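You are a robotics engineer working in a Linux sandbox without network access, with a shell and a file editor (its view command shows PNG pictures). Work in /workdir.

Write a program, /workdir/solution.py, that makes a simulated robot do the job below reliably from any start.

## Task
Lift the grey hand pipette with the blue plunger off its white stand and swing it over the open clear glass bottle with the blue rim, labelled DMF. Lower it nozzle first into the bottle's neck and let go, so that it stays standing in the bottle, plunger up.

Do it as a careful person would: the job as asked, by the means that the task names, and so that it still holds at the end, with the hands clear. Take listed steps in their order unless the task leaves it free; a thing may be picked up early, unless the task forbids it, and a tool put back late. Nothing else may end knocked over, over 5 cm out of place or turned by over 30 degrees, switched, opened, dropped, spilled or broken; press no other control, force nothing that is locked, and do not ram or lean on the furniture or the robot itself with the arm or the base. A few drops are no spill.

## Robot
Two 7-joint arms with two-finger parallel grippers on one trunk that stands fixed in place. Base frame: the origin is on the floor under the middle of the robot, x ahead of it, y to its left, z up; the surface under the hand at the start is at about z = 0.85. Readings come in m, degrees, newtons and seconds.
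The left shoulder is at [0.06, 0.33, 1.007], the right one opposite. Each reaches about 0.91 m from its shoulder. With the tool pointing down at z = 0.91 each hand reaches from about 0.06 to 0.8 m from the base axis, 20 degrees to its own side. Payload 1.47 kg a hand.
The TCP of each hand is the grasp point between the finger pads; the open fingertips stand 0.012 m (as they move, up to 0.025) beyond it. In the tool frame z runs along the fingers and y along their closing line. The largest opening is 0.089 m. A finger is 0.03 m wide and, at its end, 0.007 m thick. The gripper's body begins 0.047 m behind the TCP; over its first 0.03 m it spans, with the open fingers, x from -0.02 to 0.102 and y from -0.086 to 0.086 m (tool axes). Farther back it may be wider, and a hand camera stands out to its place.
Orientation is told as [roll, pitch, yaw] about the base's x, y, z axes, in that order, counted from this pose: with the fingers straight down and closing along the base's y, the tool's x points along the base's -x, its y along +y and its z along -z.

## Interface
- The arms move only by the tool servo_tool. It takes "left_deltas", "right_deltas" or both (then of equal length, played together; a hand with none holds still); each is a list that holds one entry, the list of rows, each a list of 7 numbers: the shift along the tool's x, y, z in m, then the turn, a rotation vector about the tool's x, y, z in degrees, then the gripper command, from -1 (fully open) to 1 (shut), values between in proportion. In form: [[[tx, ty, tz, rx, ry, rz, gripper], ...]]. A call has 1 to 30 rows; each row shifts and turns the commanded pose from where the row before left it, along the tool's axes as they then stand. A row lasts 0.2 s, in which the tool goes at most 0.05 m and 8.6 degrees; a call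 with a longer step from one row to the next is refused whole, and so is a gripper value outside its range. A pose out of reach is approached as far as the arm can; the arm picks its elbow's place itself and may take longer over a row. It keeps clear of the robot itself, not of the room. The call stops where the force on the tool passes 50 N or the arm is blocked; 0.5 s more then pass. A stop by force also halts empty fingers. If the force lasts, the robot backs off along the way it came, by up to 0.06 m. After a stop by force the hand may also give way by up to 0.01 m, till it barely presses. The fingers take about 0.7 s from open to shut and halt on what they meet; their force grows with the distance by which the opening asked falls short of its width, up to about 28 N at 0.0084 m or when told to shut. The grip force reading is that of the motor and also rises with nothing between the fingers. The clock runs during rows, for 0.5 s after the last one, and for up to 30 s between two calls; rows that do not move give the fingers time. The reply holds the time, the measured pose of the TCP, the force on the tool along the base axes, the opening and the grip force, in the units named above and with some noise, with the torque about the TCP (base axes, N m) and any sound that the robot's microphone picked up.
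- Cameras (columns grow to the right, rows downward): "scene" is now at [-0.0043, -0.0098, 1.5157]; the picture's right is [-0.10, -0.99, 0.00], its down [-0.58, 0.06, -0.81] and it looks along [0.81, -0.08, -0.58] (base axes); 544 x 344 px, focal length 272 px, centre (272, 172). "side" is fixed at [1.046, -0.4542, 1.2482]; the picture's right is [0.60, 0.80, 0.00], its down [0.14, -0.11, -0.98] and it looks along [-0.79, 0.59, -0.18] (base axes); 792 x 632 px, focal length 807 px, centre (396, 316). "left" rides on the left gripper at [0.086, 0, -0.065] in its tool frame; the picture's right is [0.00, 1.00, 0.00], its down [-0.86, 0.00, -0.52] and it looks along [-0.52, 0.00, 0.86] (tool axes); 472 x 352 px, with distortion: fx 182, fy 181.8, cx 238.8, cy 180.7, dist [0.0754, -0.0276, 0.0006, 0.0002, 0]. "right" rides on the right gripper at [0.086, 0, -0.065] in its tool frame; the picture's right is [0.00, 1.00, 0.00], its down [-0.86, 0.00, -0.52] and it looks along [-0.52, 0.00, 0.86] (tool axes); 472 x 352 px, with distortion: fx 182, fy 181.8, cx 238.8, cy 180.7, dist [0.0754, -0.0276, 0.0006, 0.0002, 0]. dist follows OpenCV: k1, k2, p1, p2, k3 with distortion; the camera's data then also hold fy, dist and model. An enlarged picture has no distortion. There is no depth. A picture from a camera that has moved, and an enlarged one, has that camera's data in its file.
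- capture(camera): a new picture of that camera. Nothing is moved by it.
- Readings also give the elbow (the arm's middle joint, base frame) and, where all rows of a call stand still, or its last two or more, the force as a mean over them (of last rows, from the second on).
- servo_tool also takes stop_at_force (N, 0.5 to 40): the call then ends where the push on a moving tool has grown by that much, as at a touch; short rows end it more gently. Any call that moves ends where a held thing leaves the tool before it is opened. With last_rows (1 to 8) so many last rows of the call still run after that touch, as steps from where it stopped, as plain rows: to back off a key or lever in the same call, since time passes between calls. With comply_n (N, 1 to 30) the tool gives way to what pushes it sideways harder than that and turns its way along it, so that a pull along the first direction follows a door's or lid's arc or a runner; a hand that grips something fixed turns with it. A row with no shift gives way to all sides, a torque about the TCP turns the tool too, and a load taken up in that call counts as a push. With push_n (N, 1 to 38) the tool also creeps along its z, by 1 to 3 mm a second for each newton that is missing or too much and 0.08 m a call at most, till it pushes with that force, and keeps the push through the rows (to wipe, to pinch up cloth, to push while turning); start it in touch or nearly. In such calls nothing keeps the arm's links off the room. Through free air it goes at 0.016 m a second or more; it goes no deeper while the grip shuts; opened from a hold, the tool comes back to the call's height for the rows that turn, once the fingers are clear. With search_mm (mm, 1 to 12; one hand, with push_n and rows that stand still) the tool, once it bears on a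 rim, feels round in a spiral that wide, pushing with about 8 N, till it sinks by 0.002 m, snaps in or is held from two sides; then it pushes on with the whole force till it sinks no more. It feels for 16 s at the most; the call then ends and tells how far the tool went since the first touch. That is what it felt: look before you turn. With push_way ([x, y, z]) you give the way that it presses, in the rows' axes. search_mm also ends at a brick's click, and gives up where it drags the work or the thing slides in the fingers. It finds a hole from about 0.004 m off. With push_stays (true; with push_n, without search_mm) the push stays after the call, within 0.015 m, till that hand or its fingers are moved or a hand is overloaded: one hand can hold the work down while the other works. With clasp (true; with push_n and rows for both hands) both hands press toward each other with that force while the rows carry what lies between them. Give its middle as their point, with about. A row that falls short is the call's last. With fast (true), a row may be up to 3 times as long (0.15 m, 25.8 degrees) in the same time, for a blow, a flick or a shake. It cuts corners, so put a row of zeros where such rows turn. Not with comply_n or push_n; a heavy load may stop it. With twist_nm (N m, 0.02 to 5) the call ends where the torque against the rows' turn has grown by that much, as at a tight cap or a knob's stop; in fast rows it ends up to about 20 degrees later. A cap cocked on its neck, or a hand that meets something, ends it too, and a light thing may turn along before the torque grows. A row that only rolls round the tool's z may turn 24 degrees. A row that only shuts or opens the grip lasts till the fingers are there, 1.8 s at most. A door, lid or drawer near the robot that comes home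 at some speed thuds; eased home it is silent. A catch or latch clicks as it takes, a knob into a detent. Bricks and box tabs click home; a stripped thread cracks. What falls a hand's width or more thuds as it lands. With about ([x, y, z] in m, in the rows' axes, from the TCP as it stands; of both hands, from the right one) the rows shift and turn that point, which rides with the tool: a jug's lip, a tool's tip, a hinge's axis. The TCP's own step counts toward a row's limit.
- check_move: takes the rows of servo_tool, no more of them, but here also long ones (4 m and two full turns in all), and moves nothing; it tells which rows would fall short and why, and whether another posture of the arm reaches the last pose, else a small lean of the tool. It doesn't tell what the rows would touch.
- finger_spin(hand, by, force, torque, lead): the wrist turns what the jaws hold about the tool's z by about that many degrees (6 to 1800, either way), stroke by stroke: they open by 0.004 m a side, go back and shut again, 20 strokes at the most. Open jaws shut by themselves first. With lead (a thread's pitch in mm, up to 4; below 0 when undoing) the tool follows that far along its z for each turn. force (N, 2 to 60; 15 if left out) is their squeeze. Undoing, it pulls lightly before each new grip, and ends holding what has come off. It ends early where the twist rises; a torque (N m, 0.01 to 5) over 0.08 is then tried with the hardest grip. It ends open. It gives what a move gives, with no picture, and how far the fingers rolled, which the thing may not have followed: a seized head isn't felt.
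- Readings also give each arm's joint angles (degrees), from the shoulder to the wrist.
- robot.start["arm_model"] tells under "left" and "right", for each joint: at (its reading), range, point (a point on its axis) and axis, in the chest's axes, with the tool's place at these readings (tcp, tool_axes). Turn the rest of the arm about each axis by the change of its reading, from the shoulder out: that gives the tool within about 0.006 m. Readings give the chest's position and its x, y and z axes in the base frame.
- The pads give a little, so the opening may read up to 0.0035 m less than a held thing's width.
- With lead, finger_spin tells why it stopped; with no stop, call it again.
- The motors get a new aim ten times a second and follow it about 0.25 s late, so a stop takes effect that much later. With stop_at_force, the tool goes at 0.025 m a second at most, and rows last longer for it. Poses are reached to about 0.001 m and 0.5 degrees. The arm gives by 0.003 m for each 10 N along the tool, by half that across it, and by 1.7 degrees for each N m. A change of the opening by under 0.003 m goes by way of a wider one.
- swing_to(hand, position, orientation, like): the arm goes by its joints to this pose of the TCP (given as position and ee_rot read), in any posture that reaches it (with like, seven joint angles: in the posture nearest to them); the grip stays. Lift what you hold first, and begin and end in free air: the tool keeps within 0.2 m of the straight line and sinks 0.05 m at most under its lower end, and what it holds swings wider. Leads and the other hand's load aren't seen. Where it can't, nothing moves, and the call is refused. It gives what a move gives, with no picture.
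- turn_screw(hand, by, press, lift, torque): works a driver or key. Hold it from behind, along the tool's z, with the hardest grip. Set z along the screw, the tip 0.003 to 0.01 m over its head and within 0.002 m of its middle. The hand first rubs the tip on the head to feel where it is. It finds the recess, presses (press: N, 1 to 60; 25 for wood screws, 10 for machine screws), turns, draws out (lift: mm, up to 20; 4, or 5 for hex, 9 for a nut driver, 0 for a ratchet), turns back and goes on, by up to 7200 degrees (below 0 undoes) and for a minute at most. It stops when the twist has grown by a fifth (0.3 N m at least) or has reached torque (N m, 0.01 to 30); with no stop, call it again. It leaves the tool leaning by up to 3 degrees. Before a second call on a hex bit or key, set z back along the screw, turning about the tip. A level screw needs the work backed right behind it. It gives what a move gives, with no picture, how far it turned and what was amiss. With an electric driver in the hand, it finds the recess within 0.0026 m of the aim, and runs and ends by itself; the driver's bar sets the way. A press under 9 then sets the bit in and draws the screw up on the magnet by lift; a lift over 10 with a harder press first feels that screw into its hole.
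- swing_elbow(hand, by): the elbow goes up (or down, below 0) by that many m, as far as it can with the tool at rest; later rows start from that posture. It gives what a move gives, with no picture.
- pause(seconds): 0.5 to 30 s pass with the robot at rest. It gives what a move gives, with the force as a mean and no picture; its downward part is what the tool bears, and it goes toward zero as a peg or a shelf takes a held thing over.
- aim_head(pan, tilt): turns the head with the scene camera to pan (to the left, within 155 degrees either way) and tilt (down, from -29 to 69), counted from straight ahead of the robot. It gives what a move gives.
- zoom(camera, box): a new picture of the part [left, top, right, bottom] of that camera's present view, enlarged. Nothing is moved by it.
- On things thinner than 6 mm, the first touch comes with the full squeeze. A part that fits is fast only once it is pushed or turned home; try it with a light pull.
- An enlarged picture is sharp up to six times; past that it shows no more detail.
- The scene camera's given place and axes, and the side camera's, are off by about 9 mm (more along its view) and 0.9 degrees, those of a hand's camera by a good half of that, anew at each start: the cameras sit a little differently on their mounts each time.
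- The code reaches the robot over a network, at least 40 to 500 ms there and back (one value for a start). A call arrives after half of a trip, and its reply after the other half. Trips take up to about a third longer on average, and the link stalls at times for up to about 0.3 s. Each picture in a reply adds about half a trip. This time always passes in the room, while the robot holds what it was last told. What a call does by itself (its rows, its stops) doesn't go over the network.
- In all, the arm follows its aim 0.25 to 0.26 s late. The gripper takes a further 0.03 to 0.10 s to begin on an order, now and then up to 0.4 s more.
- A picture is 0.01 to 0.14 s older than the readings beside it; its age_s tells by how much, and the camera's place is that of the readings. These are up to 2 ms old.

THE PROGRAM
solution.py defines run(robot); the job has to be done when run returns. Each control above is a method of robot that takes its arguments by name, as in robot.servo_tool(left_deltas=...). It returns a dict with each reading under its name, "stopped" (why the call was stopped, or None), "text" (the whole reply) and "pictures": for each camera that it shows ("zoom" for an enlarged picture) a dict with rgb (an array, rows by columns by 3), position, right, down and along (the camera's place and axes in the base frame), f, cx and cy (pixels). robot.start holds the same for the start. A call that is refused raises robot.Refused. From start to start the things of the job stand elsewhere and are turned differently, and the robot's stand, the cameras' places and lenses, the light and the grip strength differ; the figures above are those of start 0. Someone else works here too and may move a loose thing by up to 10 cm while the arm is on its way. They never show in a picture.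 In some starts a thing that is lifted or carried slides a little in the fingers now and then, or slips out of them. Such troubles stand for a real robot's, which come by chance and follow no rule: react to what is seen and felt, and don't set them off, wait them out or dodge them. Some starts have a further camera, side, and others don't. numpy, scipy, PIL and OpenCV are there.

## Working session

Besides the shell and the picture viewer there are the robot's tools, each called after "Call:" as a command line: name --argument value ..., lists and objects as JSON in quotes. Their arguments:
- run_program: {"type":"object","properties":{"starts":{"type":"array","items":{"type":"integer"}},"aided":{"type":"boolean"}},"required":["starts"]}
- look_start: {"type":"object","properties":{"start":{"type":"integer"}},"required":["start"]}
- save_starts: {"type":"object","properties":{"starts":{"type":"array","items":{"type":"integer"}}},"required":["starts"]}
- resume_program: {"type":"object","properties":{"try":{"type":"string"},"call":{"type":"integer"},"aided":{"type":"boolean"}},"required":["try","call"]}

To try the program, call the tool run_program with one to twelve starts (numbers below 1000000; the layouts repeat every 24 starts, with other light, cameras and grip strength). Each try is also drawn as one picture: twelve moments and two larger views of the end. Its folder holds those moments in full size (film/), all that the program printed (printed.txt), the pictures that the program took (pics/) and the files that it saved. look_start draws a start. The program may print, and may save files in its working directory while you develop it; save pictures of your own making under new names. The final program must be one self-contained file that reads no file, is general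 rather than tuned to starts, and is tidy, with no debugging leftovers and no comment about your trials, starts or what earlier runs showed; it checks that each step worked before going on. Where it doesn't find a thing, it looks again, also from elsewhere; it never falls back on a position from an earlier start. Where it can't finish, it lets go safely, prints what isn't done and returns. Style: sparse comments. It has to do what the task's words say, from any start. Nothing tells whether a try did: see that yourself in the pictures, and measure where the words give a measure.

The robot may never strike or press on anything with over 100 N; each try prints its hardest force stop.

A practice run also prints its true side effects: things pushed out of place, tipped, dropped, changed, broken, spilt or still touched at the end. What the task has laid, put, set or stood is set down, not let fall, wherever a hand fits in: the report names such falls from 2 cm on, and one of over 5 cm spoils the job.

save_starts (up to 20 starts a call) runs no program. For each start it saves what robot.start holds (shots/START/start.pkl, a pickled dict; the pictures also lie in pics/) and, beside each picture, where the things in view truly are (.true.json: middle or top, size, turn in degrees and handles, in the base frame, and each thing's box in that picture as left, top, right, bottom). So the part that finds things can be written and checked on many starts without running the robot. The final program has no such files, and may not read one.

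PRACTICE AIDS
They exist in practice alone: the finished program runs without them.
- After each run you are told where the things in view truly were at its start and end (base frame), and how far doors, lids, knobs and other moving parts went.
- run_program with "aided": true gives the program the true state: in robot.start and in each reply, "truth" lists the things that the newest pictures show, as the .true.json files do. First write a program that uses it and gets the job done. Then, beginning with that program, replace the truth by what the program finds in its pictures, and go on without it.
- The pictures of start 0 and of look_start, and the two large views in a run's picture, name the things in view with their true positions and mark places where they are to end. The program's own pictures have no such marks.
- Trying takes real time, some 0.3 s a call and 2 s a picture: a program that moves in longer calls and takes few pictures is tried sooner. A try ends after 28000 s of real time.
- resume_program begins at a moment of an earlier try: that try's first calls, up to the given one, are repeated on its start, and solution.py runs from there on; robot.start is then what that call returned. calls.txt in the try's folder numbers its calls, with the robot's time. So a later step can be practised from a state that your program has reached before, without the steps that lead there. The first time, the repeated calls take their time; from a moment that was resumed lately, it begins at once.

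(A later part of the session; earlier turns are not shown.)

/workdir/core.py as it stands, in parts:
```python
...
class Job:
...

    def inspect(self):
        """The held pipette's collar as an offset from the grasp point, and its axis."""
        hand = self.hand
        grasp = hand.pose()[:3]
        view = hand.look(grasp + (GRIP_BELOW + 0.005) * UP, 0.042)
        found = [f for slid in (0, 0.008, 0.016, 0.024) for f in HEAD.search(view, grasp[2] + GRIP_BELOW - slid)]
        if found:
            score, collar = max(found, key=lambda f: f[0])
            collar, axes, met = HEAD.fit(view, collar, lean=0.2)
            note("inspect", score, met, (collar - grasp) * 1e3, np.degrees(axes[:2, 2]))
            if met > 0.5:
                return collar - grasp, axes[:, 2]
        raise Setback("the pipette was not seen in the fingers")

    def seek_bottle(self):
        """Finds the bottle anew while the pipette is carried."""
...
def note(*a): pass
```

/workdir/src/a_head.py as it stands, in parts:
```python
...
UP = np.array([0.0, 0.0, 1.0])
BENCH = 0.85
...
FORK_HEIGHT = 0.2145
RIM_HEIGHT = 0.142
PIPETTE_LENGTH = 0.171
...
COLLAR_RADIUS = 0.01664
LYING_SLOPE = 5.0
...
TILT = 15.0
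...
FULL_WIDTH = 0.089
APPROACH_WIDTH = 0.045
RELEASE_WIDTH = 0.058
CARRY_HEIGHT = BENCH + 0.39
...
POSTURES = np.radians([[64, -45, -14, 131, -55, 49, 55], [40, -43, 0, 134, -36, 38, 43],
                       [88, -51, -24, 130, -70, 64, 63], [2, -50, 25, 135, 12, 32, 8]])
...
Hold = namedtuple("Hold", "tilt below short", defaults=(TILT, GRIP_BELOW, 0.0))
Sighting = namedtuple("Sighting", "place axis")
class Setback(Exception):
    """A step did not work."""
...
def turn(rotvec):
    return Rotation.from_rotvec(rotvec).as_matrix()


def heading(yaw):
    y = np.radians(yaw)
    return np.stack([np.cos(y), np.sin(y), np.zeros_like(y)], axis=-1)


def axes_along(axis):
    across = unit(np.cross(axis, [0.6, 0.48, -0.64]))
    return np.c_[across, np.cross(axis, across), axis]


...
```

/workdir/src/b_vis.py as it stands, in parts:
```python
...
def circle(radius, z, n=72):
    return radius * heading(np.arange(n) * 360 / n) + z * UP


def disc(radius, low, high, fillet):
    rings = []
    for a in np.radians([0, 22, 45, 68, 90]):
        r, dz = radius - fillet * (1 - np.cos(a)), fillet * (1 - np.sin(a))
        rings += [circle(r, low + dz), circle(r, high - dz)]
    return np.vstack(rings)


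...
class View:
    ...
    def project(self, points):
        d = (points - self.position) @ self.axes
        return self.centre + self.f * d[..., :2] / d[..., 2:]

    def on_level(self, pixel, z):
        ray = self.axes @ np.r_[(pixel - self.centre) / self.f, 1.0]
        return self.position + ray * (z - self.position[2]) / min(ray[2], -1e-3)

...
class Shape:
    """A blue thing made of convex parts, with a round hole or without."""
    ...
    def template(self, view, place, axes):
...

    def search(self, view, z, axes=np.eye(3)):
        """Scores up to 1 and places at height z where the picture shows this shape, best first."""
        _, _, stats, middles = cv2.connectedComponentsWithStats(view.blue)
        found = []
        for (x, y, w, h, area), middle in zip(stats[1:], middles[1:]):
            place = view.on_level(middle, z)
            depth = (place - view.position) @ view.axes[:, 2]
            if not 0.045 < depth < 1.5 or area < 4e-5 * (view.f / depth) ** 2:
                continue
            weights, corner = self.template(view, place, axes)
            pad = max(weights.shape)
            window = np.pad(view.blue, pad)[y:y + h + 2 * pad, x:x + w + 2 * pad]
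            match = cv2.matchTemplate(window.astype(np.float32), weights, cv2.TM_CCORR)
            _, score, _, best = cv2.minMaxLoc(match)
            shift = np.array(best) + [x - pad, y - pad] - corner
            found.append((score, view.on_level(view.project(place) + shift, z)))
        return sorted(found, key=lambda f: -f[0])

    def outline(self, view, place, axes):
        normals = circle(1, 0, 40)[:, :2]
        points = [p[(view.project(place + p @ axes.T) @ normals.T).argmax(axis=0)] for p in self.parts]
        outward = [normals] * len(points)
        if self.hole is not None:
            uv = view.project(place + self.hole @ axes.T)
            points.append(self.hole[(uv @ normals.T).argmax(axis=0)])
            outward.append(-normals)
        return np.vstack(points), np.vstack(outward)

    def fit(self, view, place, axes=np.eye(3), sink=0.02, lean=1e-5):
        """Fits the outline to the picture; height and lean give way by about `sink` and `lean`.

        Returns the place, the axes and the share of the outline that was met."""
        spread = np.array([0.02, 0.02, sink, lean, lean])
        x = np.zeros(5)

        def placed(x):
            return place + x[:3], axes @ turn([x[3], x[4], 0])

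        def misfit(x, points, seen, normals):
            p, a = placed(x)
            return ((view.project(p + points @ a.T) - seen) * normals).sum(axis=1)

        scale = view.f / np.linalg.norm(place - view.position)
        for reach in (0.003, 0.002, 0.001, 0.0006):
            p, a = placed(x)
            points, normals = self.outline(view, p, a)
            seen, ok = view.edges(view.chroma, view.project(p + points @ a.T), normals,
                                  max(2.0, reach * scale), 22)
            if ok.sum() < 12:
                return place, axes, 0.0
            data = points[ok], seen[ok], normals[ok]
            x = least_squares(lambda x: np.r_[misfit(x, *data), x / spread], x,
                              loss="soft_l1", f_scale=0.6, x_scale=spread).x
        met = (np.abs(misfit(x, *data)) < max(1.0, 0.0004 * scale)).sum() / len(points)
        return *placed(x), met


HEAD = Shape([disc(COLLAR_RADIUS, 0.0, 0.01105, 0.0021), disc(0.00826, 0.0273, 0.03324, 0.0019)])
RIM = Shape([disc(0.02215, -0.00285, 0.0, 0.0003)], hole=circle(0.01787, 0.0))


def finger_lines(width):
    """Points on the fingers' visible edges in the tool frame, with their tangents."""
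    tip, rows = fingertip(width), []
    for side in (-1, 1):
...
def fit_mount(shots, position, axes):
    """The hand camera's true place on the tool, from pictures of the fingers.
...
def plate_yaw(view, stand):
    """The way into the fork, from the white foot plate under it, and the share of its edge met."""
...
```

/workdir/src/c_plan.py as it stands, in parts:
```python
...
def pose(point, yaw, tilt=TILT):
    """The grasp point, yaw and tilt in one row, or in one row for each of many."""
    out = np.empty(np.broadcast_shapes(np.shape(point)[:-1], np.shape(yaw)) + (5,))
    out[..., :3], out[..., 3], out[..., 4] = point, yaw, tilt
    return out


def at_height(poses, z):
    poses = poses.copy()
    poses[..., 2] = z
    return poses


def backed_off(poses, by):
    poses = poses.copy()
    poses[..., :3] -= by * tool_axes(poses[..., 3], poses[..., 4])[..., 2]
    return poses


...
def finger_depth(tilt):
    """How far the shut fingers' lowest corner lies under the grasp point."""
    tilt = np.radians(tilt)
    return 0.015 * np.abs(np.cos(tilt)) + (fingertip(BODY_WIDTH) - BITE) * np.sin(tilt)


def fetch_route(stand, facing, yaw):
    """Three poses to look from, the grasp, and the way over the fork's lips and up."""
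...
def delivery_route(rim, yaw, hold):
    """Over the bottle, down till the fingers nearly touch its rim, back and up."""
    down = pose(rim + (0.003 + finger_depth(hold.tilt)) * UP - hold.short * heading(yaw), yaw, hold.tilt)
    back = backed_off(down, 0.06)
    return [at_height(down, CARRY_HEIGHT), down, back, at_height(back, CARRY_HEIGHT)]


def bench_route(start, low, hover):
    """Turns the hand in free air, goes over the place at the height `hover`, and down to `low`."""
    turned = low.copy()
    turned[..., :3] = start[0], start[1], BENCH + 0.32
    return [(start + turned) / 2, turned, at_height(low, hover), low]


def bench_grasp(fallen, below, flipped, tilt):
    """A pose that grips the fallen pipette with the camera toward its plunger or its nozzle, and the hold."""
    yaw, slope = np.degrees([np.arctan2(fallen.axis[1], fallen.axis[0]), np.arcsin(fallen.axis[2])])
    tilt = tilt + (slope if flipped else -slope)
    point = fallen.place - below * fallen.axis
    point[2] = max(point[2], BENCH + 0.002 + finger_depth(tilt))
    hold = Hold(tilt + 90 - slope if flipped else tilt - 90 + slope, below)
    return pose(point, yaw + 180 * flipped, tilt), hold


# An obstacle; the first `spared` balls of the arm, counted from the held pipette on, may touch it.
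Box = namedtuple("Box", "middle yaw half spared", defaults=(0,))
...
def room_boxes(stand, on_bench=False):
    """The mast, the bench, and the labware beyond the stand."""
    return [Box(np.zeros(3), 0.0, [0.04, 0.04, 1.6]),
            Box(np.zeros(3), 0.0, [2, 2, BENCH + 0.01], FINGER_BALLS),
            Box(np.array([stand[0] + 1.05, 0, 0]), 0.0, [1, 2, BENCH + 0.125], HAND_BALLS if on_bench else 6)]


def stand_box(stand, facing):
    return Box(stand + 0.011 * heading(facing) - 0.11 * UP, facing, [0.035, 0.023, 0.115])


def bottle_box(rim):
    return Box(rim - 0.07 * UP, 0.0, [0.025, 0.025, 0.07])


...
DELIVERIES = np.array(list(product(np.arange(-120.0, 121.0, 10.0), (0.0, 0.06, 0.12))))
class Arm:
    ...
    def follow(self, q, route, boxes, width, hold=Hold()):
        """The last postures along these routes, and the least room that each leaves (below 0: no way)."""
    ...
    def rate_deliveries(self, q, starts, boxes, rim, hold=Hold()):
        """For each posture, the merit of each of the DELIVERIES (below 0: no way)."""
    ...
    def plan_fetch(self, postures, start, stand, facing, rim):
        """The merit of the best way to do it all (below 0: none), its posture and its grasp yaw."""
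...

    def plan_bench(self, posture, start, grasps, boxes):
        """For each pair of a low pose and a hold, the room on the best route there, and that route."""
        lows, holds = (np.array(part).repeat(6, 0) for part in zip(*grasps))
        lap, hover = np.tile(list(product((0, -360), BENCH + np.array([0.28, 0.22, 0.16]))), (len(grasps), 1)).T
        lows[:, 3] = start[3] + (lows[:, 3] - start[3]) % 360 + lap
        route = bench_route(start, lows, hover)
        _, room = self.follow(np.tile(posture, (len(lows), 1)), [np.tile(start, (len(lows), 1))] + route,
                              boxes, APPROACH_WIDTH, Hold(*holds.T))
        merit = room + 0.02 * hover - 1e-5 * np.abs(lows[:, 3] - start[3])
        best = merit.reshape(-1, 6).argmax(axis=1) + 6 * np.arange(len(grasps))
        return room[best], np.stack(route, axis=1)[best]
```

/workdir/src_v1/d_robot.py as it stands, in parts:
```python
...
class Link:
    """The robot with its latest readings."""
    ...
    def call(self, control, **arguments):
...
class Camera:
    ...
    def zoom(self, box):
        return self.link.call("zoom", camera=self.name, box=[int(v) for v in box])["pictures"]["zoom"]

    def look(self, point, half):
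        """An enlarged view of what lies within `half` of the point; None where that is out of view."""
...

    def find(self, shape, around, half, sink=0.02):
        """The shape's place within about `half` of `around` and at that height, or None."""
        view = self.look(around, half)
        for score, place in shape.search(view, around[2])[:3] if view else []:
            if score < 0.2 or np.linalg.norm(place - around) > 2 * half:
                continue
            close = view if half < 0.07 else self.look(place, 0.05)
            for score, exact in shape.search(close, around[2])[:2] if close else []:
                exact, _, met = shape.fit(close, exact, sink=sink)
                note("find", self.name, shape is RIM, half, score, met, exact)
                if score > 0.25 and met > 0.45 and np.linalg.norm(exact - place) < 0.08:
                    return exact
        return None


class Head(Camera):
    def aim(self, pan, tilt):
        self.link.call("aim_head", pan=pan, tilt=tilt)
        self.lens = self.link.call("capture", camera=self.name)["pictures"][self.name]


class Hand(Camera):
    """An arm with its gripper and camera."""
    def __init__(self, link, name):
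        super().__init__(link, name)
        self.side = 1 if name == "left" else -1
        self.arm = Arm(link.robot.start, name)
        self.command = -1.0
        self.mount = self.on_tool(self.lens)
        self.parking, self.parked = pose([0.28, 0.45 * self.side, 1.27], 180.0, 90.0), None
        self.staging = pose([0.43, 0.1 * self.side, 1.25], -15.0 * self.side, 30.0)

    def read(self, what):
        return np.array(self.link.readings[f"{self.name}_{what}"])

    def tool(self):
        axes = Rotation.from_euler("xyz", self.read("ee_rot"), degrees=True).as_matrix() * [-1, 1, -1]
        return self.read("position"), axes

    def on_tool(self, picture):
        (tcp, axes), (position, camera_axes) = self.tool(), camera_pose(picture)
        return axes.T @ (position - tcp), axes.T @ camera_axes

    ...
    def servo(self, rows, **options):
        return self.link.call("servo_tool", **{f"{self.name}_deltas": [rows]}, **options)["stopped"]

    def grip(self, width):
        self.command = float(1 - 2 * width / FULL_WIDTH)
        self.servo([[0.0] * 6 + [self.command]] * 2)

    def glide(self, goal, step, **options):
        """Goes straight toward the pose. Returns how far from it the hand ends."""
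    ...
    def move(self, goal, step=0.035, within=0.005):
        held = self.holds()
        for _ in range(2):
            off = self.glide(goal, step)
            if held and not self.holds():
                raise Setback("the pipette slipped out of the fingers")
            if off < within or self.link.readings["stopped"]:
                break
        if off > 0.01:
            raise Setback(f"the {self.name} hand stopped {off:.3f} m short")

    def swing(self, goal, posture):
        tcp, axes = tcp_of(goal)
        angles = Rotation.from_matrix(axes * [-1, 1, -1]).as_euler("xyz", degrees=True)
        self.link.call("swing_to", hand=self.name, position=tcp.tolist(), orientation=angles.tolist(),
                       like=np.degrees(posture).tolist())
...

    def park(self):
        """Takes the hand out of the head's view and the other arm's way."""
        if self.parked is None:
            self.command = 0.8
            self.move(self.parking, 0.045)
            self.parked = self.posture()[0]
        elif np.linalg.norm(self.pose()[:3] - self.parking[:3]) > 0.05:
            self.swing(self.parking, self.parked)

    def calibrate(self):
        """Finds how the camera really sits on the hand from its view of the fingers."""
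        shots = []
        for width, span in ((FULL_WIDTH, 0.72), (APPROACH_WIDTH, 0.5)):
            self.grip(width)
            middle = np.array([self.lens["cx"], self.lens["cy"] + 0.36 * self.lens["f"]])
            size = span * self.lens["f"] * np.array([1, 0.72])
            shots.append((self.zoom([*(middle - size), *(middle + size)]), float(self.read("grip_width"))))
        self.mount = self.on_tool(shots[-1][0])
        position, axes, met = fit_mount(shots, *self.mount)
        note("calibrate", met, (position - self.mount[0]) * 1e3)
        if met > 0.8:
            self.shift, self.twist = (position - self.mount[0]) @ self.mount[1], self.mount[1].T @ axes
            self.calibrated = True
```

```bash
cd /workdir && python - <<'E'
import re
p='src/b_vis.py';s=open(p).read()
a=s.index('    def search(self, view, z');b=s.index('    def outline(')
s=s[:a]+'''    def search(self, view, stances):
        """Scores up to 1 and sightings, best first. `stances` pairs the heights and axes to try."""
        _, _, stats, middles = cv2.connectedComponentsWithStats(view.blue)
        found = []
        for ((x, y, w, h, area), middle), (z, axis) in product(zip(stats[1:], middles[1:]), stances):
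            place = view.on_level(middle, z)
            depth = (place - view.position) @ view.axes[:, 2]
            if not 0.045 < depth < 1.5 or area < 4e-5 * (view.f / depth) ** 2:
                continue
            weights, corner = self.template(view, place, axes_along(axis))
            pad = max(weights.shape)
            window = np.pad(view.blue, pad)[y:y + h + 2 * pad, x:x + w + 2 * pad]
            match = cv2.matchTemplate(window.astype(np.float32), weights, cv2.TM_CCORR)
            _, score, _, best = cv2.minMaxLoc(match)
            shift = np.array(best) + [x - pad, y - pad] - corner
            found.append((score, Sighting(view.on_level(view.project(place) + shift, z), axis)))
        return sorted(found, key=lambda f: -f[0])

'''+s[b:]
s=s.replace('''    def fit(self, view, place, axes=np.eye(3), sink=0.02, lean=1e-5):
        """Fits the outline to the picture; height and lean give way by about `sink` and `lean`.

        Returns the place, the axes and the share of the outline that was met."""
        spread = np.array([0.02, 0.02, sink, lean, lean])
''','''    def fit(self, view, guess, sink, lean):
        """Fits the outline to the picture; height and lean give way by about `sink` and `lean`.

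        Returns the share of the outline that was met, and the sighting."""
        place, axes = guess.place, axes_along(guess.axis)
        spread = np.array([0.02, 0.02, sink, lean, lean])
''')
s=s.replace("                return place, axes, 0.0\n","                return 0.0, guess\n")
s=s.replace("        return *placed(x), met\n","        p, a = placed(x)\n        return met, Sighting(p, a[:, 2])\n")
s=s.replace('''RIM = Shape([disc(0.02215, -0.00285, 0.0, 0.0003)], hole=circle(0.01787, 0.0))
''','''RIM = Shape([disc(0.02215, -0.00285, 0.0, 0.0003)], hole=circle(0.01787, 0.0))

# A fallen pipette has its nozzle on the bench, and lies on its collar or leans on something.
FALLEN = [(BENCH + 0.002 + PIPETTE_LENGTH * np.sin(slope), np.cos(slope) * heading(yaw) + np.sin(slope) * UP)
          for slope in np.radians([LYING_SLOPE, 22, 42, 65]) for yaw in range(0, 360, 15)]
''')
open(p,'w').write(s)

p='src/c_plan.py';s=open(p).read()
a=s.index('def bench_grasp(');b=s.index('# An obstacle;')
s=s[:a]+'''def bench_grasp(fallen, hold):
    """The pose that has this hold on a fallen pipette; past a tilt of 90 the camera faces the nozzle's way."""
    yaw, slope = np.degrees([np.arctan2(fallen.axis[1], fallen.axis[0]), np.arcsin(fallen.axis[2])])
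    yaw, tilt = (yaw + 180, hold.tilt - 90 + slope) if hold.tilt > 90 else (yaw, hold.tilt + 90 - slope)
    point = fallen.place - hold.below * fallen.axis
    point[2] = max(point[2], BENCH + 0.002 + finger_depth(tilt))
    return pose(point, yaw, tilt)


# Holds to try on a fallen pipette, best first. Only the first two suit the bottle.
BENCH_HOLDS = [Hold(TILT, 0.028), Hold(TILT, 0.04)] + [
    Hold(tilt, below) for below in (0.055, 0.03, 0.08) for tilt in (0.0, 180.0, -30.0, 150.0)]

'''+s[b:]
a=s.index('    def plan_bench(')
s=s[:a]+'''    def plan_bench(self, posture, start, lows, holds, boxes):
        """For each low pose with its hold, the room on the best route there, and that route."""
        lap, hover = np.tile(list(product((0, -360), BENCH + np.array([0.28, 0.22, 0.16]))), (len(lows), 1)).T
        lows, holds = np.repeat(lows, 6, 0), np.repeat(holds, 6, 0)
        lows[:, 3] = start[3] + (lows[:, 3] - start[3]) % 360 + lap
        route = bench_route(start, lows, hover)
        _, room = self.follow(np.tile(posture, (len(lows), 1)), [np.tile(start, (len(lows), 1))] + route,
                              boxes, APPROACH_WIDTH, Hold(*holds.T))
        merit = room + 0.02 * hover - 1e-5 * np.abs(lows[:, 3] - start[3])
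        best = merit.reshape(-1, 6).argmax(axis=1) + np.arange(0, len(lows), 6)
        return room[best], np.stack(route, axis=1)[best]


'''
open(p,'w').write(s)

p='src/d_robot.py';s=open(p).read()
a=s.index('    def find(self, shape');b=s.index('class Head(')
s=s[:a]+'''    def find(self, shape, around, half, sink=0.02, lean=1e-5, stances=None):
        """A sighting of the shape within about `half` of `around`, or None; by default upright at that height."""
        stances = stances or [(around[2], UP)]
        view, tried = self.look(around, half), []
        if view is None:
            return None
        found = shape.search(view, stances)
        if half < 0.07:
            fits = [shape.fit(view, guess, sink, lean) for score, guess in found[:5] if score > 0.25]
            met, seen = max(fits, key=lambda f: f[0], default=(0, None))
            note("find", self.name, shape is RIM, len(stances), found and found[0][0], met, *(seen or ()))
            return seen if met > (0.45 if shape is RIM else 0.55) else None
        for score, (place, _) in found:
            pixel = view.project(place)
            fresh = all(np.linalg.norm(pixel - other) > 15 for other in tried)
            if score > 0.2 and fresh and len(tried) < 3 and np.linalg.norm(place - around) < 2 * half:
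                tried.append(pixel)
                seen = self.find(shape, place, 0.05, sink, lean, stances)
                if seen:
                    return seen
        return None


'''+s[b:]
s=s.replace('''        self.command = -1.0
''','''        self.command, self.hold = -1.0, Hold()
''')
s=s.replace('''        self.staging = pose([0.43, 0.1 * self.side, 1.25], -15.0 * self.side, 30.0)
''','''        self.staging = pose([0.43, 0.1 * self.side, 1.25], -15.0 * self.side, 30.0)
        self.lookout = pose([0.58, 0.32 * self.side, 1.25], -40.0 * self.side, 25.0)
''')
s=s.replace('''        self.servo([[0.0] * 6 + [self.command]] * 2)

''','''        for _ in range(2):
            if not self.servo([[0.0] * 6 + [self.command]] * 2):
                break

''')
s=s.replace('''    def park(self):''','''    def inspect(self):
        """Measures how the upright pipette sits in the fingers. Returns its sighting."""
        here, (_, axes) = self.pose(), self.tool()
        stances = [(here[2] + self.hold.below - slid, UP) for slid in (-0.008, 0, 0.008, 0.016)]
        stances += [(here[2] + self.hold.below, turn(lean * axes[:, 1]) @ UP) for lean in (-0.3, -0.15, 0.15, 0.3)]
        seen = self.find(HEAD, here[:3] + (self.hold.below + 0.005) * UP, 0.042, lean=0.2, stances=stances)
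        if not seen or not self.holds():
            raise Setback("the pipette was not seen in the fingers")
        offset = seen.place - here[:3]
        self.hold = Hold(np.degrees(np.arctan2(-seen.axis @ axes[:, 2], seen.axis @ axes[:, 0])),
                         offset @ seen.axis, offset @ np.cross(axes[:, 1], -seen.axis))
        note("hold", *self.hold)
        return seen

    def park(self):''')
open(p,'w').write(s)
E
cat > src/e_job.py <<'E'

# ---------------------------------------------------------------- the job

class Job:
    def __init__(self, robot):
        self.link = Link(robot)
        self.head = Head(self.link, "scene")
        self.hands = [Hand(self.link, "left"), Hand(self.link, "right")]
        self.hand = None
        self.stand = self.rim = None
        self.facing = 0.0
        self.taken = False
        self.way_back = []
        self.delivery_doubts = np.zeros(len(DELIVERIES))
        self.hold_doubts = np.zeros(len(BENCH_HOLDS))

    def holding(self):
        return self.hand is not None and self.hand.holds()

    def bench_boxes(self):
        return room_boxes(self.stand, on_bench=True) + [stand_box(self.stand, self.facing), bottle_box(self.rim)]

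    def delivery_merits(self, hand, posture, start):
        boxes = room_boxes(self.stand) + [stand_box(self.stand, self.facing)]
        return hand.arm.rate_deliveries(posture, start[None], boxes, self.rim, hand.hold)[0]

    def bring_up(self, hand, posture):
        if self.hand is not None:
            self.hand.move(self.hand.staging)
        self.hands[hand is self.hands[0]].park()
        self.hand = hand
        hand.swing(hand.staging, posture)

    def withdraw(self):
        """Takes the working hand up into free air."""
        hand = self.hand
        if hand is None:
            return
        if not hand.holds():
            hand.grip(RELEASE_WIDTH if hand.command < 0 else APPROACH_WIDTH)
            if hand.pose()[2] < BENCH + 0.22:
                hand.glide(backed_off(hand.pose(), 0.06), 0.015, stop_at_force=10)
        while self.way_back:
            hand.move(self.way_back[-1], 0.025)
            self.way_back.pop()
        if hand.pose()[2] < CARRY_HEIGHT - 0.01:
            hand.move(at_height(hand.pose(), CARRY_HEIGHT))

    # ---- finding things

    def viewpoints(self):
        for hand in self.hands:
            hand.park()
        self.hand = None
        self.head.aim(0, 38)
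        yield from (self.head, *self.hands)
        for hand in self.hands:
            self.bring_up(hand, POSTURES[0])
            hand.calibrate()
            yield hand
            hand.move(hand.lookout)
            yield hand

    @staticmethod
    def scan(camera, shape, height, **options):
        for x, y in product((0.65, 0.42), (0.0, 0.35, -0.35)):
            seen = camera.find(shape, np.array([x, y, BENCH + height]), 0.22, **options)
            if seen:
                return seen
        return None

    def seen_in_bottle(self, camera):
        rest = np.r_[self.rim[:2], BENCH + 0.003 + PIPETTE_LENGTH]
        seen = camera.find(HEAD, rest, 0.06, sink=0.01, lean=0.3)
        return bool(seen) and np.linalg.norm(seen.place - rest) < 0.03 and seen.axis[2] > 0.9

    def survey(self):
        """Finds the bottle, and the pipette: "in bottle", "on stand" or "fallen" (with its sighting)."""
        rim = hung = fallen = None
        for camera in self.viewpoints():
            rim = rim or self.scan(camera, RIM, RIM_HEIGHT)
            if rim:
                self.rim = np.r_[rim.place[:2], BENCH + RIM_HEIGHT]
            if self.taken:
                if self.seen_in_bottle(camera):
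                    return "in bottle", None
                hung = hung or camera.find(HEAD, self.stand, 0.06)
                fallen = hung or fallen or self.scan(camera, HEAD, 0.02, lean=0.3, stances=FALLEN)
            else:
                hung = hung or self.scan(camera, HEAD, FORK_HEIGHT)
            if rim and hung:
                self.stand = np.r_[hung.place[:2], BENCH + FORK_HEIGHT]
                return "on stand", None
            if rim and fallen:
                return "fallen", fallen
        raise Setback("the pipette was not found" if rim else "the bottle was not found")

    def measure_bottle(self, half):
        """Measures the rim with the working hand's camera. Returns how far it was from where it was expected."""
        seen = self.hand.find(RIM, self.rim, half, sink=0.002 if half > 0.07 else 0.001)
        if not seen:
            return np.inf
        shift, self.rim = np.linalg.norm(seen.place - self.rim), seen.place
        return shift

    def seek_bottle(self):
        """Finds the bottle anew while the pipette is carried."""
        hand = self.hand
        self.withdraw()
        for y in (None, 0.15 * hand.side, -0.05 * hand.side):
            if y is not None:
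                hand.move(pose([0.45, y, CARRY_HEIGHT], 0.0, hand.hold.tilt))
            if self.measure_bottle(0.14) < np.inf:
                return
            for camera in (self.head, self.hands[hand is self.hands[0]]):
                seen = self.scan(camera, RIM, RIM_HEIGHT)
                if seen:
                    self.rim = np.r_[seen.place[:2], BENCH + RIM_HEIGHT]
                    return
        raise Setback("the bottle was not found")

    def confirm_bottle(self, within):
        shift = self.measure_bottle(0.05)
        if shift == np.inf:
            self.seek_bottle()
        if shift > within:
            raise Setback("the bottle is not where it was")

    # ---- from the stand

    def choose_arm(self):
        """Brings up the arm that does the job with the most room. Returns the grasp yaw and whether it swung."""
        things = self.stand, self.facing, self.rim
        if self.hand is not None:
            stay, _, stay_yaw = self.hand.arm.plan_fetch(self.hand.posture(), self.hand.pose(), *things)
            note("stay", stay, stay_yaw)
            if stay > 0.045:
                return stay_yaw, False
        plans = [hand.arm.plan_fetch(POSTURES, hand.staging, *things) for hand in self.hands]
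        best = int(plans[1][0] > plans[0][0] + 0.003)
        merit, posture, yaw = plans[best]
        note("plans", [(round(float(p[0]), 4), int(np.degrees(p[1][0]).round()), float(p[2])) for p in plans])
        if self.hand is not None and stay > max(0, merit - 0.012):
            return stay_yaw, False
        if merit < 0:
            raise Setback("neither arm can take the pipette to the bottle")
        self.bring_up(self.hands[best], posture)
        return yaw, True

    def study(self, yaw):
        """Measures stand and bottle from above the stand's front."""
        hand = self.hand
        hand.move(fetch_route(self.stand, self.facing, yaw)[0])
        hand.calibrate()
        seen = hand.find(HEAD, self.stand, 0.15)
        if not seen:
            raise Setback("the pipette was not seen on its stand")
        self.stand = seen.place
        facing, met = plate_yaw(hand.look(self.stand - 0.2 * UP, 0.12), self.stand)
        note("facing", facing, met)
        if met > 0.6:
            self.facing = facing
        self.measure_bottle(0.14)

    def take(self):
        yaw, _ = self.choose_arm()
        for _ in range(3):
            self.study(yaw)
            yaw, swung = self.choose_arm()
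            if not swung:
                break
        else:
            raise Setback("no arm suits the stand and the bottle")
        hand = self.hand
        for stage, step, within in ((1, 0.035, 0.005), (2, 0.025, 0.003), (3, 0.012, 0.0012)):
            hand.move(fetch_route(self.stand, self.facing, yaw)[stage], step, within)
            seen = hand.find(HEAD, self.stand, 0.05)
            if not seen or np.linalg.norm(seen.place - self.stand) > 0.006:
                raise Setback("the pipette is not where it was")
            self.stand = seen.place
        *_, grasp, lifted, out, up = fetch_route(self.stand, self.facing, yaw)
        hand.grip(0)
        hand.hold = Hold()
        try:
            if not hand.holds():
                raise Setback("the fingers did not close on the pipette")
            hand.move(lifted, within=0.0015)
            if hand.inspect().place[2] < self.stand[2] + 0.003:
                raise Setback("the pipette did not come up with the fingers")
        except Setback:
            hand.glide(grasp, 0.01)
            hand.grip(APPROACH_WIDTH)
            raise
        self.taken = True
        hand.move(out, 0.015)
        hand.move(up)

    # ---- from and to the bench

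    def plan_pick(self, hand, posture, start, fallen):
        """The cost of the best hold that this arm can get on the fallen pipette, its number and the route."""
        lows = [bench_grasp(fallen, hold) for hold in BENCH_HOLDS]
        room, routes = hand.arm.plan_bench(posture, start, lows, BENCH_HOLDS, self.bench_boxes())
        cost = np.where(room > 0.002, np.arange(len(lows)) + self.hold_doubts - 200 * room, np.inf)
        note("pick", hand.name, (room * 1e3).round())
        return cost.min(), cost.argmin(), routes[cost.argmin()]

    def find_fallen(self, fallen, half):
        seen = self.hand.find(HEAD, fallen.place, half, lean=0.3, stances=FALLEN + [(fallen.place[2], fallen.axis)])
        if not seen:
            raise Setback("the fallen pipette is not where it was")
        return seen

    def go_over(self, route):
        """Follows a bench route up to its hover, and notes the way back."""
        for goal in route[:-1]:
            self.way_back.append(self.hand.pose())
            self.hand.move(goal)
        self.way_back.append(route[-2])

    def pick_up(self, fallen):
        options = []
        for hand, posture in product(self.hands, POSTURES[:3]):
            hand.hold = Hold()
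            delivers = self.delivery_merits(hand, posture[None], hand.staging).max() > 0
            options.append((self.plan_pick(hand, posture, hand.staging, fallen)[0] + 4 * (not delivers), hand, posture))
        _, hand, posture = min(options, key=lambda option: option[0])
        self.bring_up(hand, posture)
        hand.calibrate()
        fallen = self.find_fallen(fallen, 0.1)
        self.measure_bottle(0.14)
        cost, number, route = self.plan_pick(hand, hand.posture(), hand.pose(), fallen)
        if cost == np.inf:
            raise Setback("the fallen pipette is out of reach")
        note("hold number", number, route[2])
        hand.hold = BENCH_HOLDS[number]
        self.hold_doubts[number] += 6
        self.go_over(route)
        fallen = self.find_fallen(fallen, 0.06)
        hand.move(at_height(bench_grasp(fallen, hand.hold), hand.pose()[2]), within=0.002)
        if hand.glide(bench_grasp(fallen, hand.hold), 0.01, stop_at_force=3) > 0.006:
            raise Setback("something is in the way of the fallen pipette")
        hand.grip(0)
        if not hand.holds():
            raise Setback("the fingers did not close on the fallen pipette")
        self.hold_doubts[:] = 0
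        if number > 1:
            self.lay_down()
            raise Setback("the pipette had to be laid down for a better hold")
        self.withdraw()

    def lay_down(self):
        """Lays the held pipette on the free strip of the bench beside the stand."""
        hand = self.hand
        del self.way_back[:2]
        while self.way_back:
            hand.move(self.way_back.pop(), 0.025)
        slope = np.radians(LYING_SLOPE)
        spots = [Sighting(self.stand * [1, 1, 0] + [-0.08, y + 0.07 * way, BENCH + COLLAR_RADIUS],
                          np.array([0, way * np.cos(slope), np.sin(slope)]))
                 for y in (0.22, 0.32, -0.22) for way in (1, -1)]
        lows = [bench_grasp(spot, hand.hold) for spot in spots]
        room, routes = hand.arm.plan_bench(hand.posture(), hand.pose(), lows, [hand.hold] * 6, self.bench_boxes())
        note("lay", room * 1e3)
        if room.max() < 0.002:
            raise Setback("there is no place to lay the pipette down")
        route = routes[(room - 0.001 * np.arange(6)).argmax()]
        self.go_over(route)
        if hand.glide(route[-1], 0.01, stop_at_force=3) > 0.012:
            raise Setback("the place for the pipette is not free")
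        hand.grip(APPROACH_WIDTH)

    # ---- into the bottle

    def go_over_bottle(self):
        """Brings the pipette over the bottle in a posture that can lower it. Returns the hand's yaw."""
        hand = self.hand
        for over in (False, True, True):
            merits = self.delivery_merits(hand, hand.posture(), hand.pose())
            if merits.max() < 0:
                break
            stays = over & (np.abs(DELIVERIES[:, 0] - hand.pose()[3]) < 3)
            best = np.where(merits > 0, merits - self.delivery_doubts + 0.005 * stays, -np.inf).argmax()
            yaw, lift = DELIVERIES[best]
            note("delivery", merits[best], yaw, lift)
            if stays[best]:
                if lift:
                    self.link.call("swing_elbow", hand=hand.name, by=lift)
                self.delivery_doubts += 0.005 * (np.abs(DELIVERIES[:, 0] - yaw) < 25) + 0.005 * (DELIVERIES[:, 1] <= lift)
                return yaw
            hand.move(delivery_route(self.rim, yaw, hand.hold)[0])
            self.confirm_bottle(0.02)
        self.lay_down()
        raise Setback(f"the {hand.name} arm cannot lower the pipette into the bottle")

    def put(self):
        hand = self.hand
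        if abs(hand.pose()[4] - hand.hold.tilt) > 5:
            hand.move(pose(hand.pose()[:3], hand.pose()[3], hand.hold.tilt))
        hand.inspect()
        self.measure_bottle(0.14)
        yaw = self.go_over_bottle()
        hand.inspect()
        hand.move(at_height(delivery_route(self.rim, yaw, hand.hold)[0], self.rim[2] + 0.175), 0.025, 0.003)
        self.confirm_bottle(0.004)
        hand.inspect()
        halfway = at_height(delivery_route(self.rim, yaw, hand.hold)[0], self.rim[2] + 0.10)
        if hand.glide(halfway, 0.015, stop_at_force=4) > 0.008:
            raise Setback("the nozzle did not enter the neck")
        self.confirm_bottle(0.004)
        _, down, back, up = delivery_route(self.rim, yaw, hand.hold)
        if hand.glide(down, 0.01, stop_at_force=4) > 0.012:
            raise Setback("the pipette did not go in")
        hand.grip(0.025)
        hand.grip(RELEASE_WIDTH)
        hand.move(back, 0.012)
        hand.move(up)
        if not self.seen_in_bottle(hand):
            raise Setback("the pipette was not seen standing in the bottle")

    def attempt(self):
        self.withdraw()
        if not self.holding():
            state, fallen = self.survey()
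            if state == "in bottle":
                return
            if state == "on stand":
                self.take()
            else:
                self.pick_up(fallen)
        self.put()

    def run(self):
        for _ in range(9):
            try:
                self.attempt()
                print("Done: the pipette stands in the bottle.")
                return
            except Setback as setback:
                print(f"Setback: {setback}.")
        try:
            self.withdraw()
            if self.holding():
                self.lay_down()
                self.withdraw()
        except Setback as setback:
            print(f"Setback: {setback}.")
        print("Not done: the pipette does not stand in the bottle.")


def run(robot):
    Job(robot).run()
E
python - <<'E'
p='/workdir/src/d_robot.py';s=open(p).read()
a=s.index('    def calibrate(self):')
s=s[:a]+'''    def calibrate(self):
        """Finds how the camera really sits on the hand from its view of the fingers, and leaves them ajar."""
        if self.calibrated:
            self.grip(APPROACH_WIDTH)
            return
        shots = []
        for width, span in ((FULL_WIDTH, 0.72), (APPROACH_WIDTH, 0.5)):
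            self.grip(width)
            middle = np.array([self.lens["cx"], self.lens["cy"] + 0.36 * self.lens["f"]])
            size = span * self.lens["f"] * np.array([1, 0.72])
            shots.append((self.zoom([*(middle - size), *(middle + size)]), float(self.read("grip_width"))))
        self.mount = self.on_tool(shots[-1][0])
        position, axes, met = fit_mount(shots, *self.mount)
        note("calibrate", met, (position - self.mount[0]) * 1e3)
        if met > 0.8:
            self.shift, self.twist = (position - self.mount[0]) @ self.mount[1], self.mount[1].T @ axes
            self.calibrated = True

'''
open(p,'w').write(s)
E
./build.sh; python - <<'E'
from PIL import Image
im=Image.open('/workdir/runs/009_start1014/film/11_60s.png');print(im.size)
E
```

```text
(640, 400)
```

View /workdir/runs/009_start1014/film/11_60s.png

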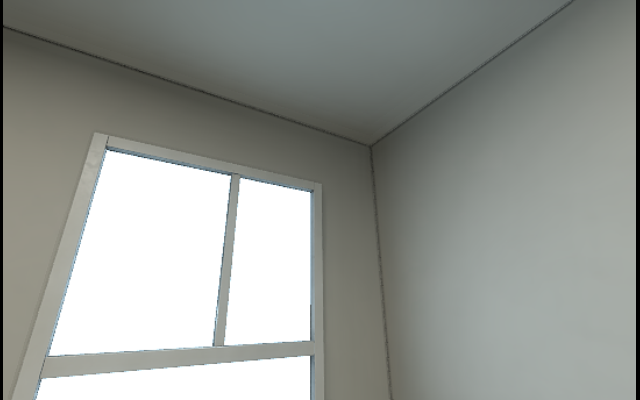

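Call:
run_program --starts '[1014,1012,13,17]' --aided true

```text
start 1014: the program ran to its end; ended at 66 s after 49 calls; force stops 0; side effects: none; picture: runs/010_start1014/film.png
truly, at the start (base frame, m): hand pipette middle [0.55, -0.07, 0.985], turned -90.0 degrees; glass bottle middle [0.738, -0.039, 0.921], turned 91.0 degrees; pipette plunger middle [0.55, -0.07, 1.096], slid to -0.0 (shut 0.0, open 0.014); pipette stand middle [0.55, -0.07, 0.959], turned -90.0 degrees
truly, at the end (base frame, m): hand pipette middle [0.739, -0.036, 0.945], turned -123.0 degrees; glass bottle middle [0.738, -0.039, 0.921], turned 91.0 degrees; pipette plunger middle [0.729, -0.055, 1.053], slid to -0.0 (shut 0.0, open 0.014); glass vial middle [0.72, 0.189, 0.943], turned -77.0 degrees; sample pot cap middle [0.669, 0.104, 0.901], turned -90.0 degrees; glass vial middle [0.72, 0.205, 0.943], turned -64.0 degrees; pipette stand middle [0.55, -0.07, 0.959], turned -90.0 degrees; glass vial middle [0.72, 0.221, 0.943], turned -101.0 degrees; glass vial middle [0.72, 0.237, 0.943], turned -88.0 degrees; glass vial middle [0.741, 0.237, 0.943], turned -85.0 degrees; sample pot middle [0.669, 0.104, 0.877], turned -90.0 degrees; glass vial middle [0.72, 0.253, 0.943], turned -75.0 degrees; glass vial middle [0.741, 0.253, 0.943], turned -72.0 degrees; glass vial middle [0.72, 0.27, 0.943], turned -62.0 degrees; vial rack middle [0.751, 0.265, 0.93], turned -90.0 degrees; glass vial middle [0.72, 0.286, 0.943], turned -99.0 degrees
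truly, parts that move: pipette plunger slides from 0 (shut) to 14 (open) mm: -0 at the start, -0 to -0 on the way, -0 at the end; tip drawer slides from 0 (shut) to 380 (open) mm: 0 at the start, 0 to 0 on the way, 0 at the end
Done: the pipette stands in the bottle.

start 1012: the program ran to its end; ended at 63 s after 53 calls; force stops 0; side effects: none; picture: runs/010_start1012/film.png
truly, at the start (base frame, m): hand pipette middle [0.55, -0.12, 0.985], turned -90.0 degrees; glass bottle middle [0.659, -0.132, 0.921], turned -2.0 degrees; pipette plunger middle [0.55, -0.12, 1.096], slid to -0.0 (shut 0.0, open 0.014); pipette stand middle [0.55, -0.12, 0.959], turned -90.0 degrees
truly, at the end (base frame, m): hand pipette middle [0.661, -0.135, 0.945], turned 16.0 degrees; glass bottle middle [0.659, -0.132, 0.921], turned -2.0 degrees; pipette plunger middle [0.65, -0.115, 1.053], slid to -0.0 (shut 0.0, open 0.014); pipette stand middle [0.55, -0.12, 0.959], turned -90.0 degrees; tube cap middle [0.7, -0.416, 0.964], turned 175.0 degrees; tube cap middle [0.7, -0.458, 0.964], turned 175.0 degrees; sample tube middle [0.7, -0.416, 0.91], turned 175.0 degrees; tube cap middle [0.7, -0.5, 0.964], turned 175.0 degrees; sample pot cap middle [0.669, 0.054, 0.901], turned -90.0 degrees; sample tube middle [0.7, -0.458, 0.91], turned 175.0 degrees; sample pot middle [0.669, 0.054, 0.877], turned -90.0 degrees
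truly, parts that move: pipette plunger slides from 0 (shut) to 14 (open) mm: -0 at the start, -0 to -0 on the way, -0 at the end; tip drawer slides from 0 (shut) to 380 (open) mm: 0 at the start, 0 to 0 on the way, 0 at the end
Done: the pipette stands in the bottle.

start 13: the program ran to its end; ended at 87 s after 52 calls; force stops 0; side effects: none; picture: runs/010_start13/film.png
truly, at the start (base frame, m): hand pipette middle [0.55, -0.12, 0.985], turned -90.0 degrees; glass bottle middle [0.677, -0.113, 0.921], turned 145.0 degrees; pipette plunger middle [0.55, -0.12, 1.096], slid to -0.0 (shut 0.0, open 0.014); pipette stand middle [0.55, -0.12, 0.959], turned -90.0 degrees; sample pot cap middle [0.669, 0.054, 0.901], turned -90.0 degrees; used pipette tip middle [0.617, 0.143, 0.853], turned -160.0 degrees; glass vial middle [0.72, 0.139, 0.943], turned -77.0 degrees; glass vial middle [0.72, 0.155, 0.943], turned -64.0 degrees; glass vial middle [0.72, 0.171, 0.943], turned -101.0 degrees; glass vial middle [0.72, 0.187, 0.943], turned -88.0 degrees; glass vial middle [0.72, 0.203, 0.943], turned -75.0 degrees; sample pot middle [0.669, 0.054, 0.877], turned -90.0 degrees; glass vial middle [0.72, 0.22, 0.943], turned -62.0 degrees
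truly, at the end (base frame, m): hand pipette middle [0.68, -0.112, 0.945], turned 179.0 degrees; glass bottle middle [0.677, -0.113, 0.921], turned 145.0 degrees; pipette plunger middle [0.664, -0.125, 1.054], slid to -0.0 (shut 0.0, open 0.014); pipette stand middle [0.55, -0.12, 0.959], turned -90.0 degrees; sample pot cap middle [0.669, 0.054, 0.901], turned -90.0 degrees; glass vial middle [0.72, 0.139, 0.943], turned -77.0 degrees; glass vial middle [0.72, 0.155, 0.943], turned -64.0 degrees; glass vial middle [0.72, 0.171, 0.943], turned -101.0 degrees; sample pot middle [0.669, 0.054, 0.877], turned -90.0 degrees; glass vial middle [0.72, 0.187, 0.943], turned -88.0 degrees; glass vial middle [0.741, 0.187, 0.943], turned -85.0 degrees; glass vial middle [0.72, 0.203, 0.943], turned -75.0 degrees; glass vial middle [0.741, 0.203, 0.943], turned -72.0 degrees; glass vial middle [0.72, 0.22, 0.943], turned -62.0 degrees; glass vial middle [0.741, 0.22, 0.943], turned -109.0 degrees; vial rack middle [0.751, 0.215, 0.93], turned -90.0 degrees
truly, parts that move: pipette plunger slides from 0 (shut) to 14 (open) mm: -0 at the start, -0 to -0 on the way, -0 at the end; tip drawer slides from 0 (shut) to 380 (open) mm: 0 at the start, 0 to 0 on the way, 0 at the end
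Done: the pipette stands in the bottle.

start 17: the program ran to its end; ended at 85 s after 49 calls; force stops 0; side effects: none; picture: runs/010_start17/film.png
truly, at the start (base frame, m): hand pipette middle [0.5, -0.12, 0.985], turned -90.0 degrees; glass bottle middle [0.677, -0.138, 0.921], turned 161.0 degrees; pipette plunger middle [0.5, -0.12, 1.096], slid to -0.0 (shut 0.0, open 0.014); pipette stand middle [0.5, -0.12, 0.959], turned -90.0 degrees
truly, at the end (base frame, m): hand pipette middle [0.677, -0.137, 0.946], turned 164.0 degrees; glass bottle middle [0.677, -0.138, 0.921], turned 161.0 degrees; pipette plunger middle [0.673, -0.154, 1.055], slid to -0.0 (shut 0.0, open 0.014); pipette stand middle [0.5, -0.12, 0.959], turned -90.0 degrees; sample pot cap middle [0.619, 0.054, 0.901], turned -90.0 degrees; sample pot middle [0.619, 0.054, 0.877], turned -90.0 degrees; bottle cap middle [0.825, -0.012, 0.862], turned -90.0 degrees; vial rack middle [0.701, 0.215, 0.93], turned -90.0 degrees; tube cap middle [0.65, -0.416, 0.964], turned 175.0 degrees; used pipette tip middle [0.567, 0.143, 0.853], turned -160.0 degrees
truly, parts that move: pipette plunger slides from 0 (shut) to 14 (open) mm: -0 at the start, -0 to -0 on the way, -0 at the end; tip drawer slides from 0 (shut) to 380 (open) mm: 0 at the start, 0 to 0 on the way, 0 at the end; shaker dial turns from 0 (shut) to 140 (open) degrees: 0 at the start, 0 to 0 on the way, 0 at the end
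Done: the pipette stands in the bottle.
```

```bash
cd /workdir && cat > lg.sh <<'E'
#!/bin/bash
# compact log: lg.sh run_dir [from] [to]
grep -v ' zoom \| capture ' runs/$1/log.txt | sed -e 's/servo_tool //' -e 's/, /,/g' -e 's/  */ /g' | cut -c1-${4:-190} | sed -n "${2:-1},${3:-400}p"
E
chmod +x lg.sh; ./lg.sh 010_start1012 ; ./lg.sh 010_start13 | grep -i 'deliv\|elbow\|plans\|stay'; ./lg.sh 010_start17 | grep -i 'deliv\|elbow\|plans\|stay'; grep hold runs/010_start1014/log.txt
```

```text
1 t=2.8 l [0.2801,0.4507,1.2817] [0.0,0.0,-0.2] q[61,-45,-31,84,-30,133,-163] F[0.1,-1.1,-0.6] w0.0096 0.0 
2 t=5.1 r [0.2792,-0.4505,1.2816] [0.1,0.2,0.1] q[69,-48,-30,83,-33,136,-157] F[-0.5,0.6,0.2] w0.0089 0.1 
3 t=6.3 aim_head {'pan': 0,'tilt': 38}
 # find scene False 1 0.893 0.963 [ 0.5372 -0.1262 1.0786] [ 0. -0. 1.]
 # find left True 1 0.787 0.938 [ 0.6575 -0.1275 0.9895] [-0. 0. 1.]
 # plans [(0.0392,40,0.0),(0.0517,88,-18.0)]
15 t=16.2 swing_to r [0.42,-0.1029,1.256] [0.1,60.0,-164.9] q[83,-49,-22,130,-67,61,62] F[0.5,-0.2,-0.3] w0.0089 0.1 
16 t=18.8 r [0.407,-0.083,1.2097] [0.5,70.0,162.7] q[72,-26,-4,127,-73,83,99] F[0.3,-0.5,0.2] w0.0089 0.2 
17 t=20.4 r [0.407,-0.083,1.2096] [0.5,70.0,162.8] q[72,-26,-4,127,-73,83,99] F[0.5,0.0,0.0] w0.0888 0.0 
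19 t=22.1 r [0.407,-0.083,1.2096] [0.5,70.0,162.8] q[72,-26,-4,127,-73,83,99] F[0.0,0.1,0.1] w0.0443 0.0 
 # calibrate 1.0 [0.5229 3.7952 3.1663]
 # find right False 1 0.972 0.713 [ 0.5496 -0.12 1.0656] [0. 0. 1.]
 # facing 0.0 0.884
 # find right True 1 0.405 0.525 [ 0.661 -0.1326 0.9916] [0. 0. 1.]
 # stay 0.053 -18.0
26 t=25.6 r [0.435,-0.0833,1.0801] [-0.8,75.0,160.8] q[69,-18,-7,140,-84,76,121] F[-0.6,0.2,-0.5] w0.0443 0.0 
 # find right False 1 0.954 0.975 [ 0.5494 -0.1197 1.0654] [-0. 0. 1.]
28 t=27.4 r [0.4811,-0.0973,1.0412] [-0.1,75.0,162.1] q[65,-12,-12,141,-91,68,126] F[0.2,0.5,0.4] w0.0443 0.2 
 # find right False 1 0.925 0.975 [ 0.5494 -0.1197 1.0655] [-0. 0. 1.]
30 t=29.9 r [0.538,-0.1167,1.0295] [0.1,74.9,162.0] q[60,-6,-16,136,-98,60,129] F[-0.9,0.1,-0.6] w0.0443 0.0 
 # find right False 1 0.725 0.85 [ 0.5496 -0.12 1.0652] [-0. 0. 1.]
32 t=31.6 r [0.5379,-0.1167,1.0295] [0.0,74.9,161.9] q[60,-6,-16,136,-98,60,129] F[-0.3,-0.3,-0.1] w0.0209 27.7 
33 t=32.8 r [0.5386,-0.1158,1.0348] [0.0,74.9,162.0] q[60,-6,-16,136,-98,60,128] F[0.2,-0.7,-1.2] w0.0209 27.7 
 # find right False 8 0.788 0.787 [ 0.5504 -0.1196 1.0705] [-0.0016 0.0081 1. ]
 # hold 15.332 0.039 0.001
35 t=35.0 r [0.4846,-0.1165,1.0479] [0.0,74.9,162.0] q[65,-15,-14,143,-93,67,125] F[0.2,-0.3,-0.2] w0.0209 27.2 
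36 t=37.2 r [0.4839,-0.1171,1.2424] [-0.4,75.3,161.7] q[66,-25,-11,125,-82,73,96] F[-0.5,0.1,-1.1] w0.0209 28.0 
 # find right False 8 0.786 0.887 [ 0.4955 -0.1205 1.278 ] [-0.012 0.0059 0.9999]
 # hold 15.46 0.039 0.001
 # delivery 0.029 90.0 0.12
39 t=42.8 r [0.6606,-0.1441,1.2427] [-0.4,74.5,-90.7] q[141,-80,-60,67,-32,74,-50] F[0.0,-0.1,-1.3] w0.0209 27.1 
 # find right True 1 0.896 0.963 [ 0.6582 -0.1304 0.9932] [ 0. -0. 1.]
 # delivery 0.03 90.0 0.12
41 t=44.9 swing_elbow r [0.6613,-0.145,1.2425] [-0.4,74.4,-90.3] q[136,-47,-103,66,25,73,-77] F[-0.8,-0.7,-1.3] w0.0209 28.1 
 # find right False 8 0.831 0.887 [ 0.6592 -0.1308 1.2785] [-0.0012 0.0027 1. ]
 # hold 15.445 0.039 0.002
43 t=47.0 r [0.6578,-0.1436,1.1726] [-0.1,74.5,-90.3] q[130,-48,-102,80,28,66,-86] F[-0.3,-0.1,-0.7] w0.0209 27.9 
 # find right True 1 0.652 0.8 [ 0.6578 -0.1307 0.9929] [ 0. -0. 1.]
 # find right False 8 0.792 0.887 [ 0.656 -0.13 1.2078] [-0.0026 0.0026 1. ]
 # hold 15.354 0.038 0.002
46 t=51.6 r [0.6576,-0.1438,1.0959] [-0.1,74.5,-90.3] q[128,-52,-104,88,27,61,-93] F[0.0,0.0,-0.6] w0.0209 28.2 
 # find right True 1 0.454 0.525 [ 0.6575 -0.1306 0.9923] [ 0. -0. 1.]
48 t=56.0 r [0.6582,-0.144,1.0147] [0.3,75.0,-89.5] q[129,-58,-108,93,26,57,-101] F[0.0,0.7,-0.6] w0.0209 28.4 
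49 t=57.3 r [0.6582,-0.144,1.0146] [0.3,75.0,-89.5] q[129,-58,-108,93,26,57,-101] F[0.5,-0.6,-1.1] w0.0244 0.1 
50 t=58.7 r [0.6582,-0.144,1.0146] [0.3,75.0,-89.5] q[129,-58,-108,93,26,57,-101] F[-0.2,-0.1,-0.5] w0.0575 0.0 
51 t=60.9 r [0.6573,-0.2024,1.0335] [0.4,74.4,-89.5] q[124,-57,-108,89,24,64,-99] F[0.6,-0.5,0.2] w0.0575 0.1 
52 t=63.1 r [0.6573,-0.2016,1.2431] [0.1,74.5,-89.9] q[131,-48,-104,64,26,79,-79] F[-0.1,1.2,0.3] w0.0575 0.1 
 # find right False 1 0.794 0.637 [ 0.6519 -0.1197 1.0241] [-0.0993 0.1812 0.9784]
 # plans [(0.0427,40,0.0),(0.0366,88,-18.0)]
 # stay 0.057 0.0
 # delivery 0.017 -70.0 0.06
 # delivery 0.034 -90.0 0.06
 # delivery 0.034 -90.0 0.06
39 t=62.1 swing_elbow l [0.679,-0.1009,1.2432] [0.2,74.8,90.0] q[8,47,30,39,48,66,-74] F[0.1,-0.2,-1.1] w0.0208 28.3 
 # plans [(0.0561,40,18.0),(0.0552,40,-18.0)]
 # stay 0.053 19.0
 # delivery 0.029 -70.0 0.12
 # delivery 0.031 -70.0 0.12
37 t=61.0 swing_elbow l [0.6761,-0.1279,1.2419] [1.1,75.1,110.9] q[6,31,37,69,50,32,-73] F[-0.2,1.1,-1.3] w0.0212 28.6 
   # hold 14.65 0.039 0.0
   # hold 15.142 0.039 -0.0
   # hold 15.048 0.04 -0.0
   # hold 15.06 0.039 -0.0
```

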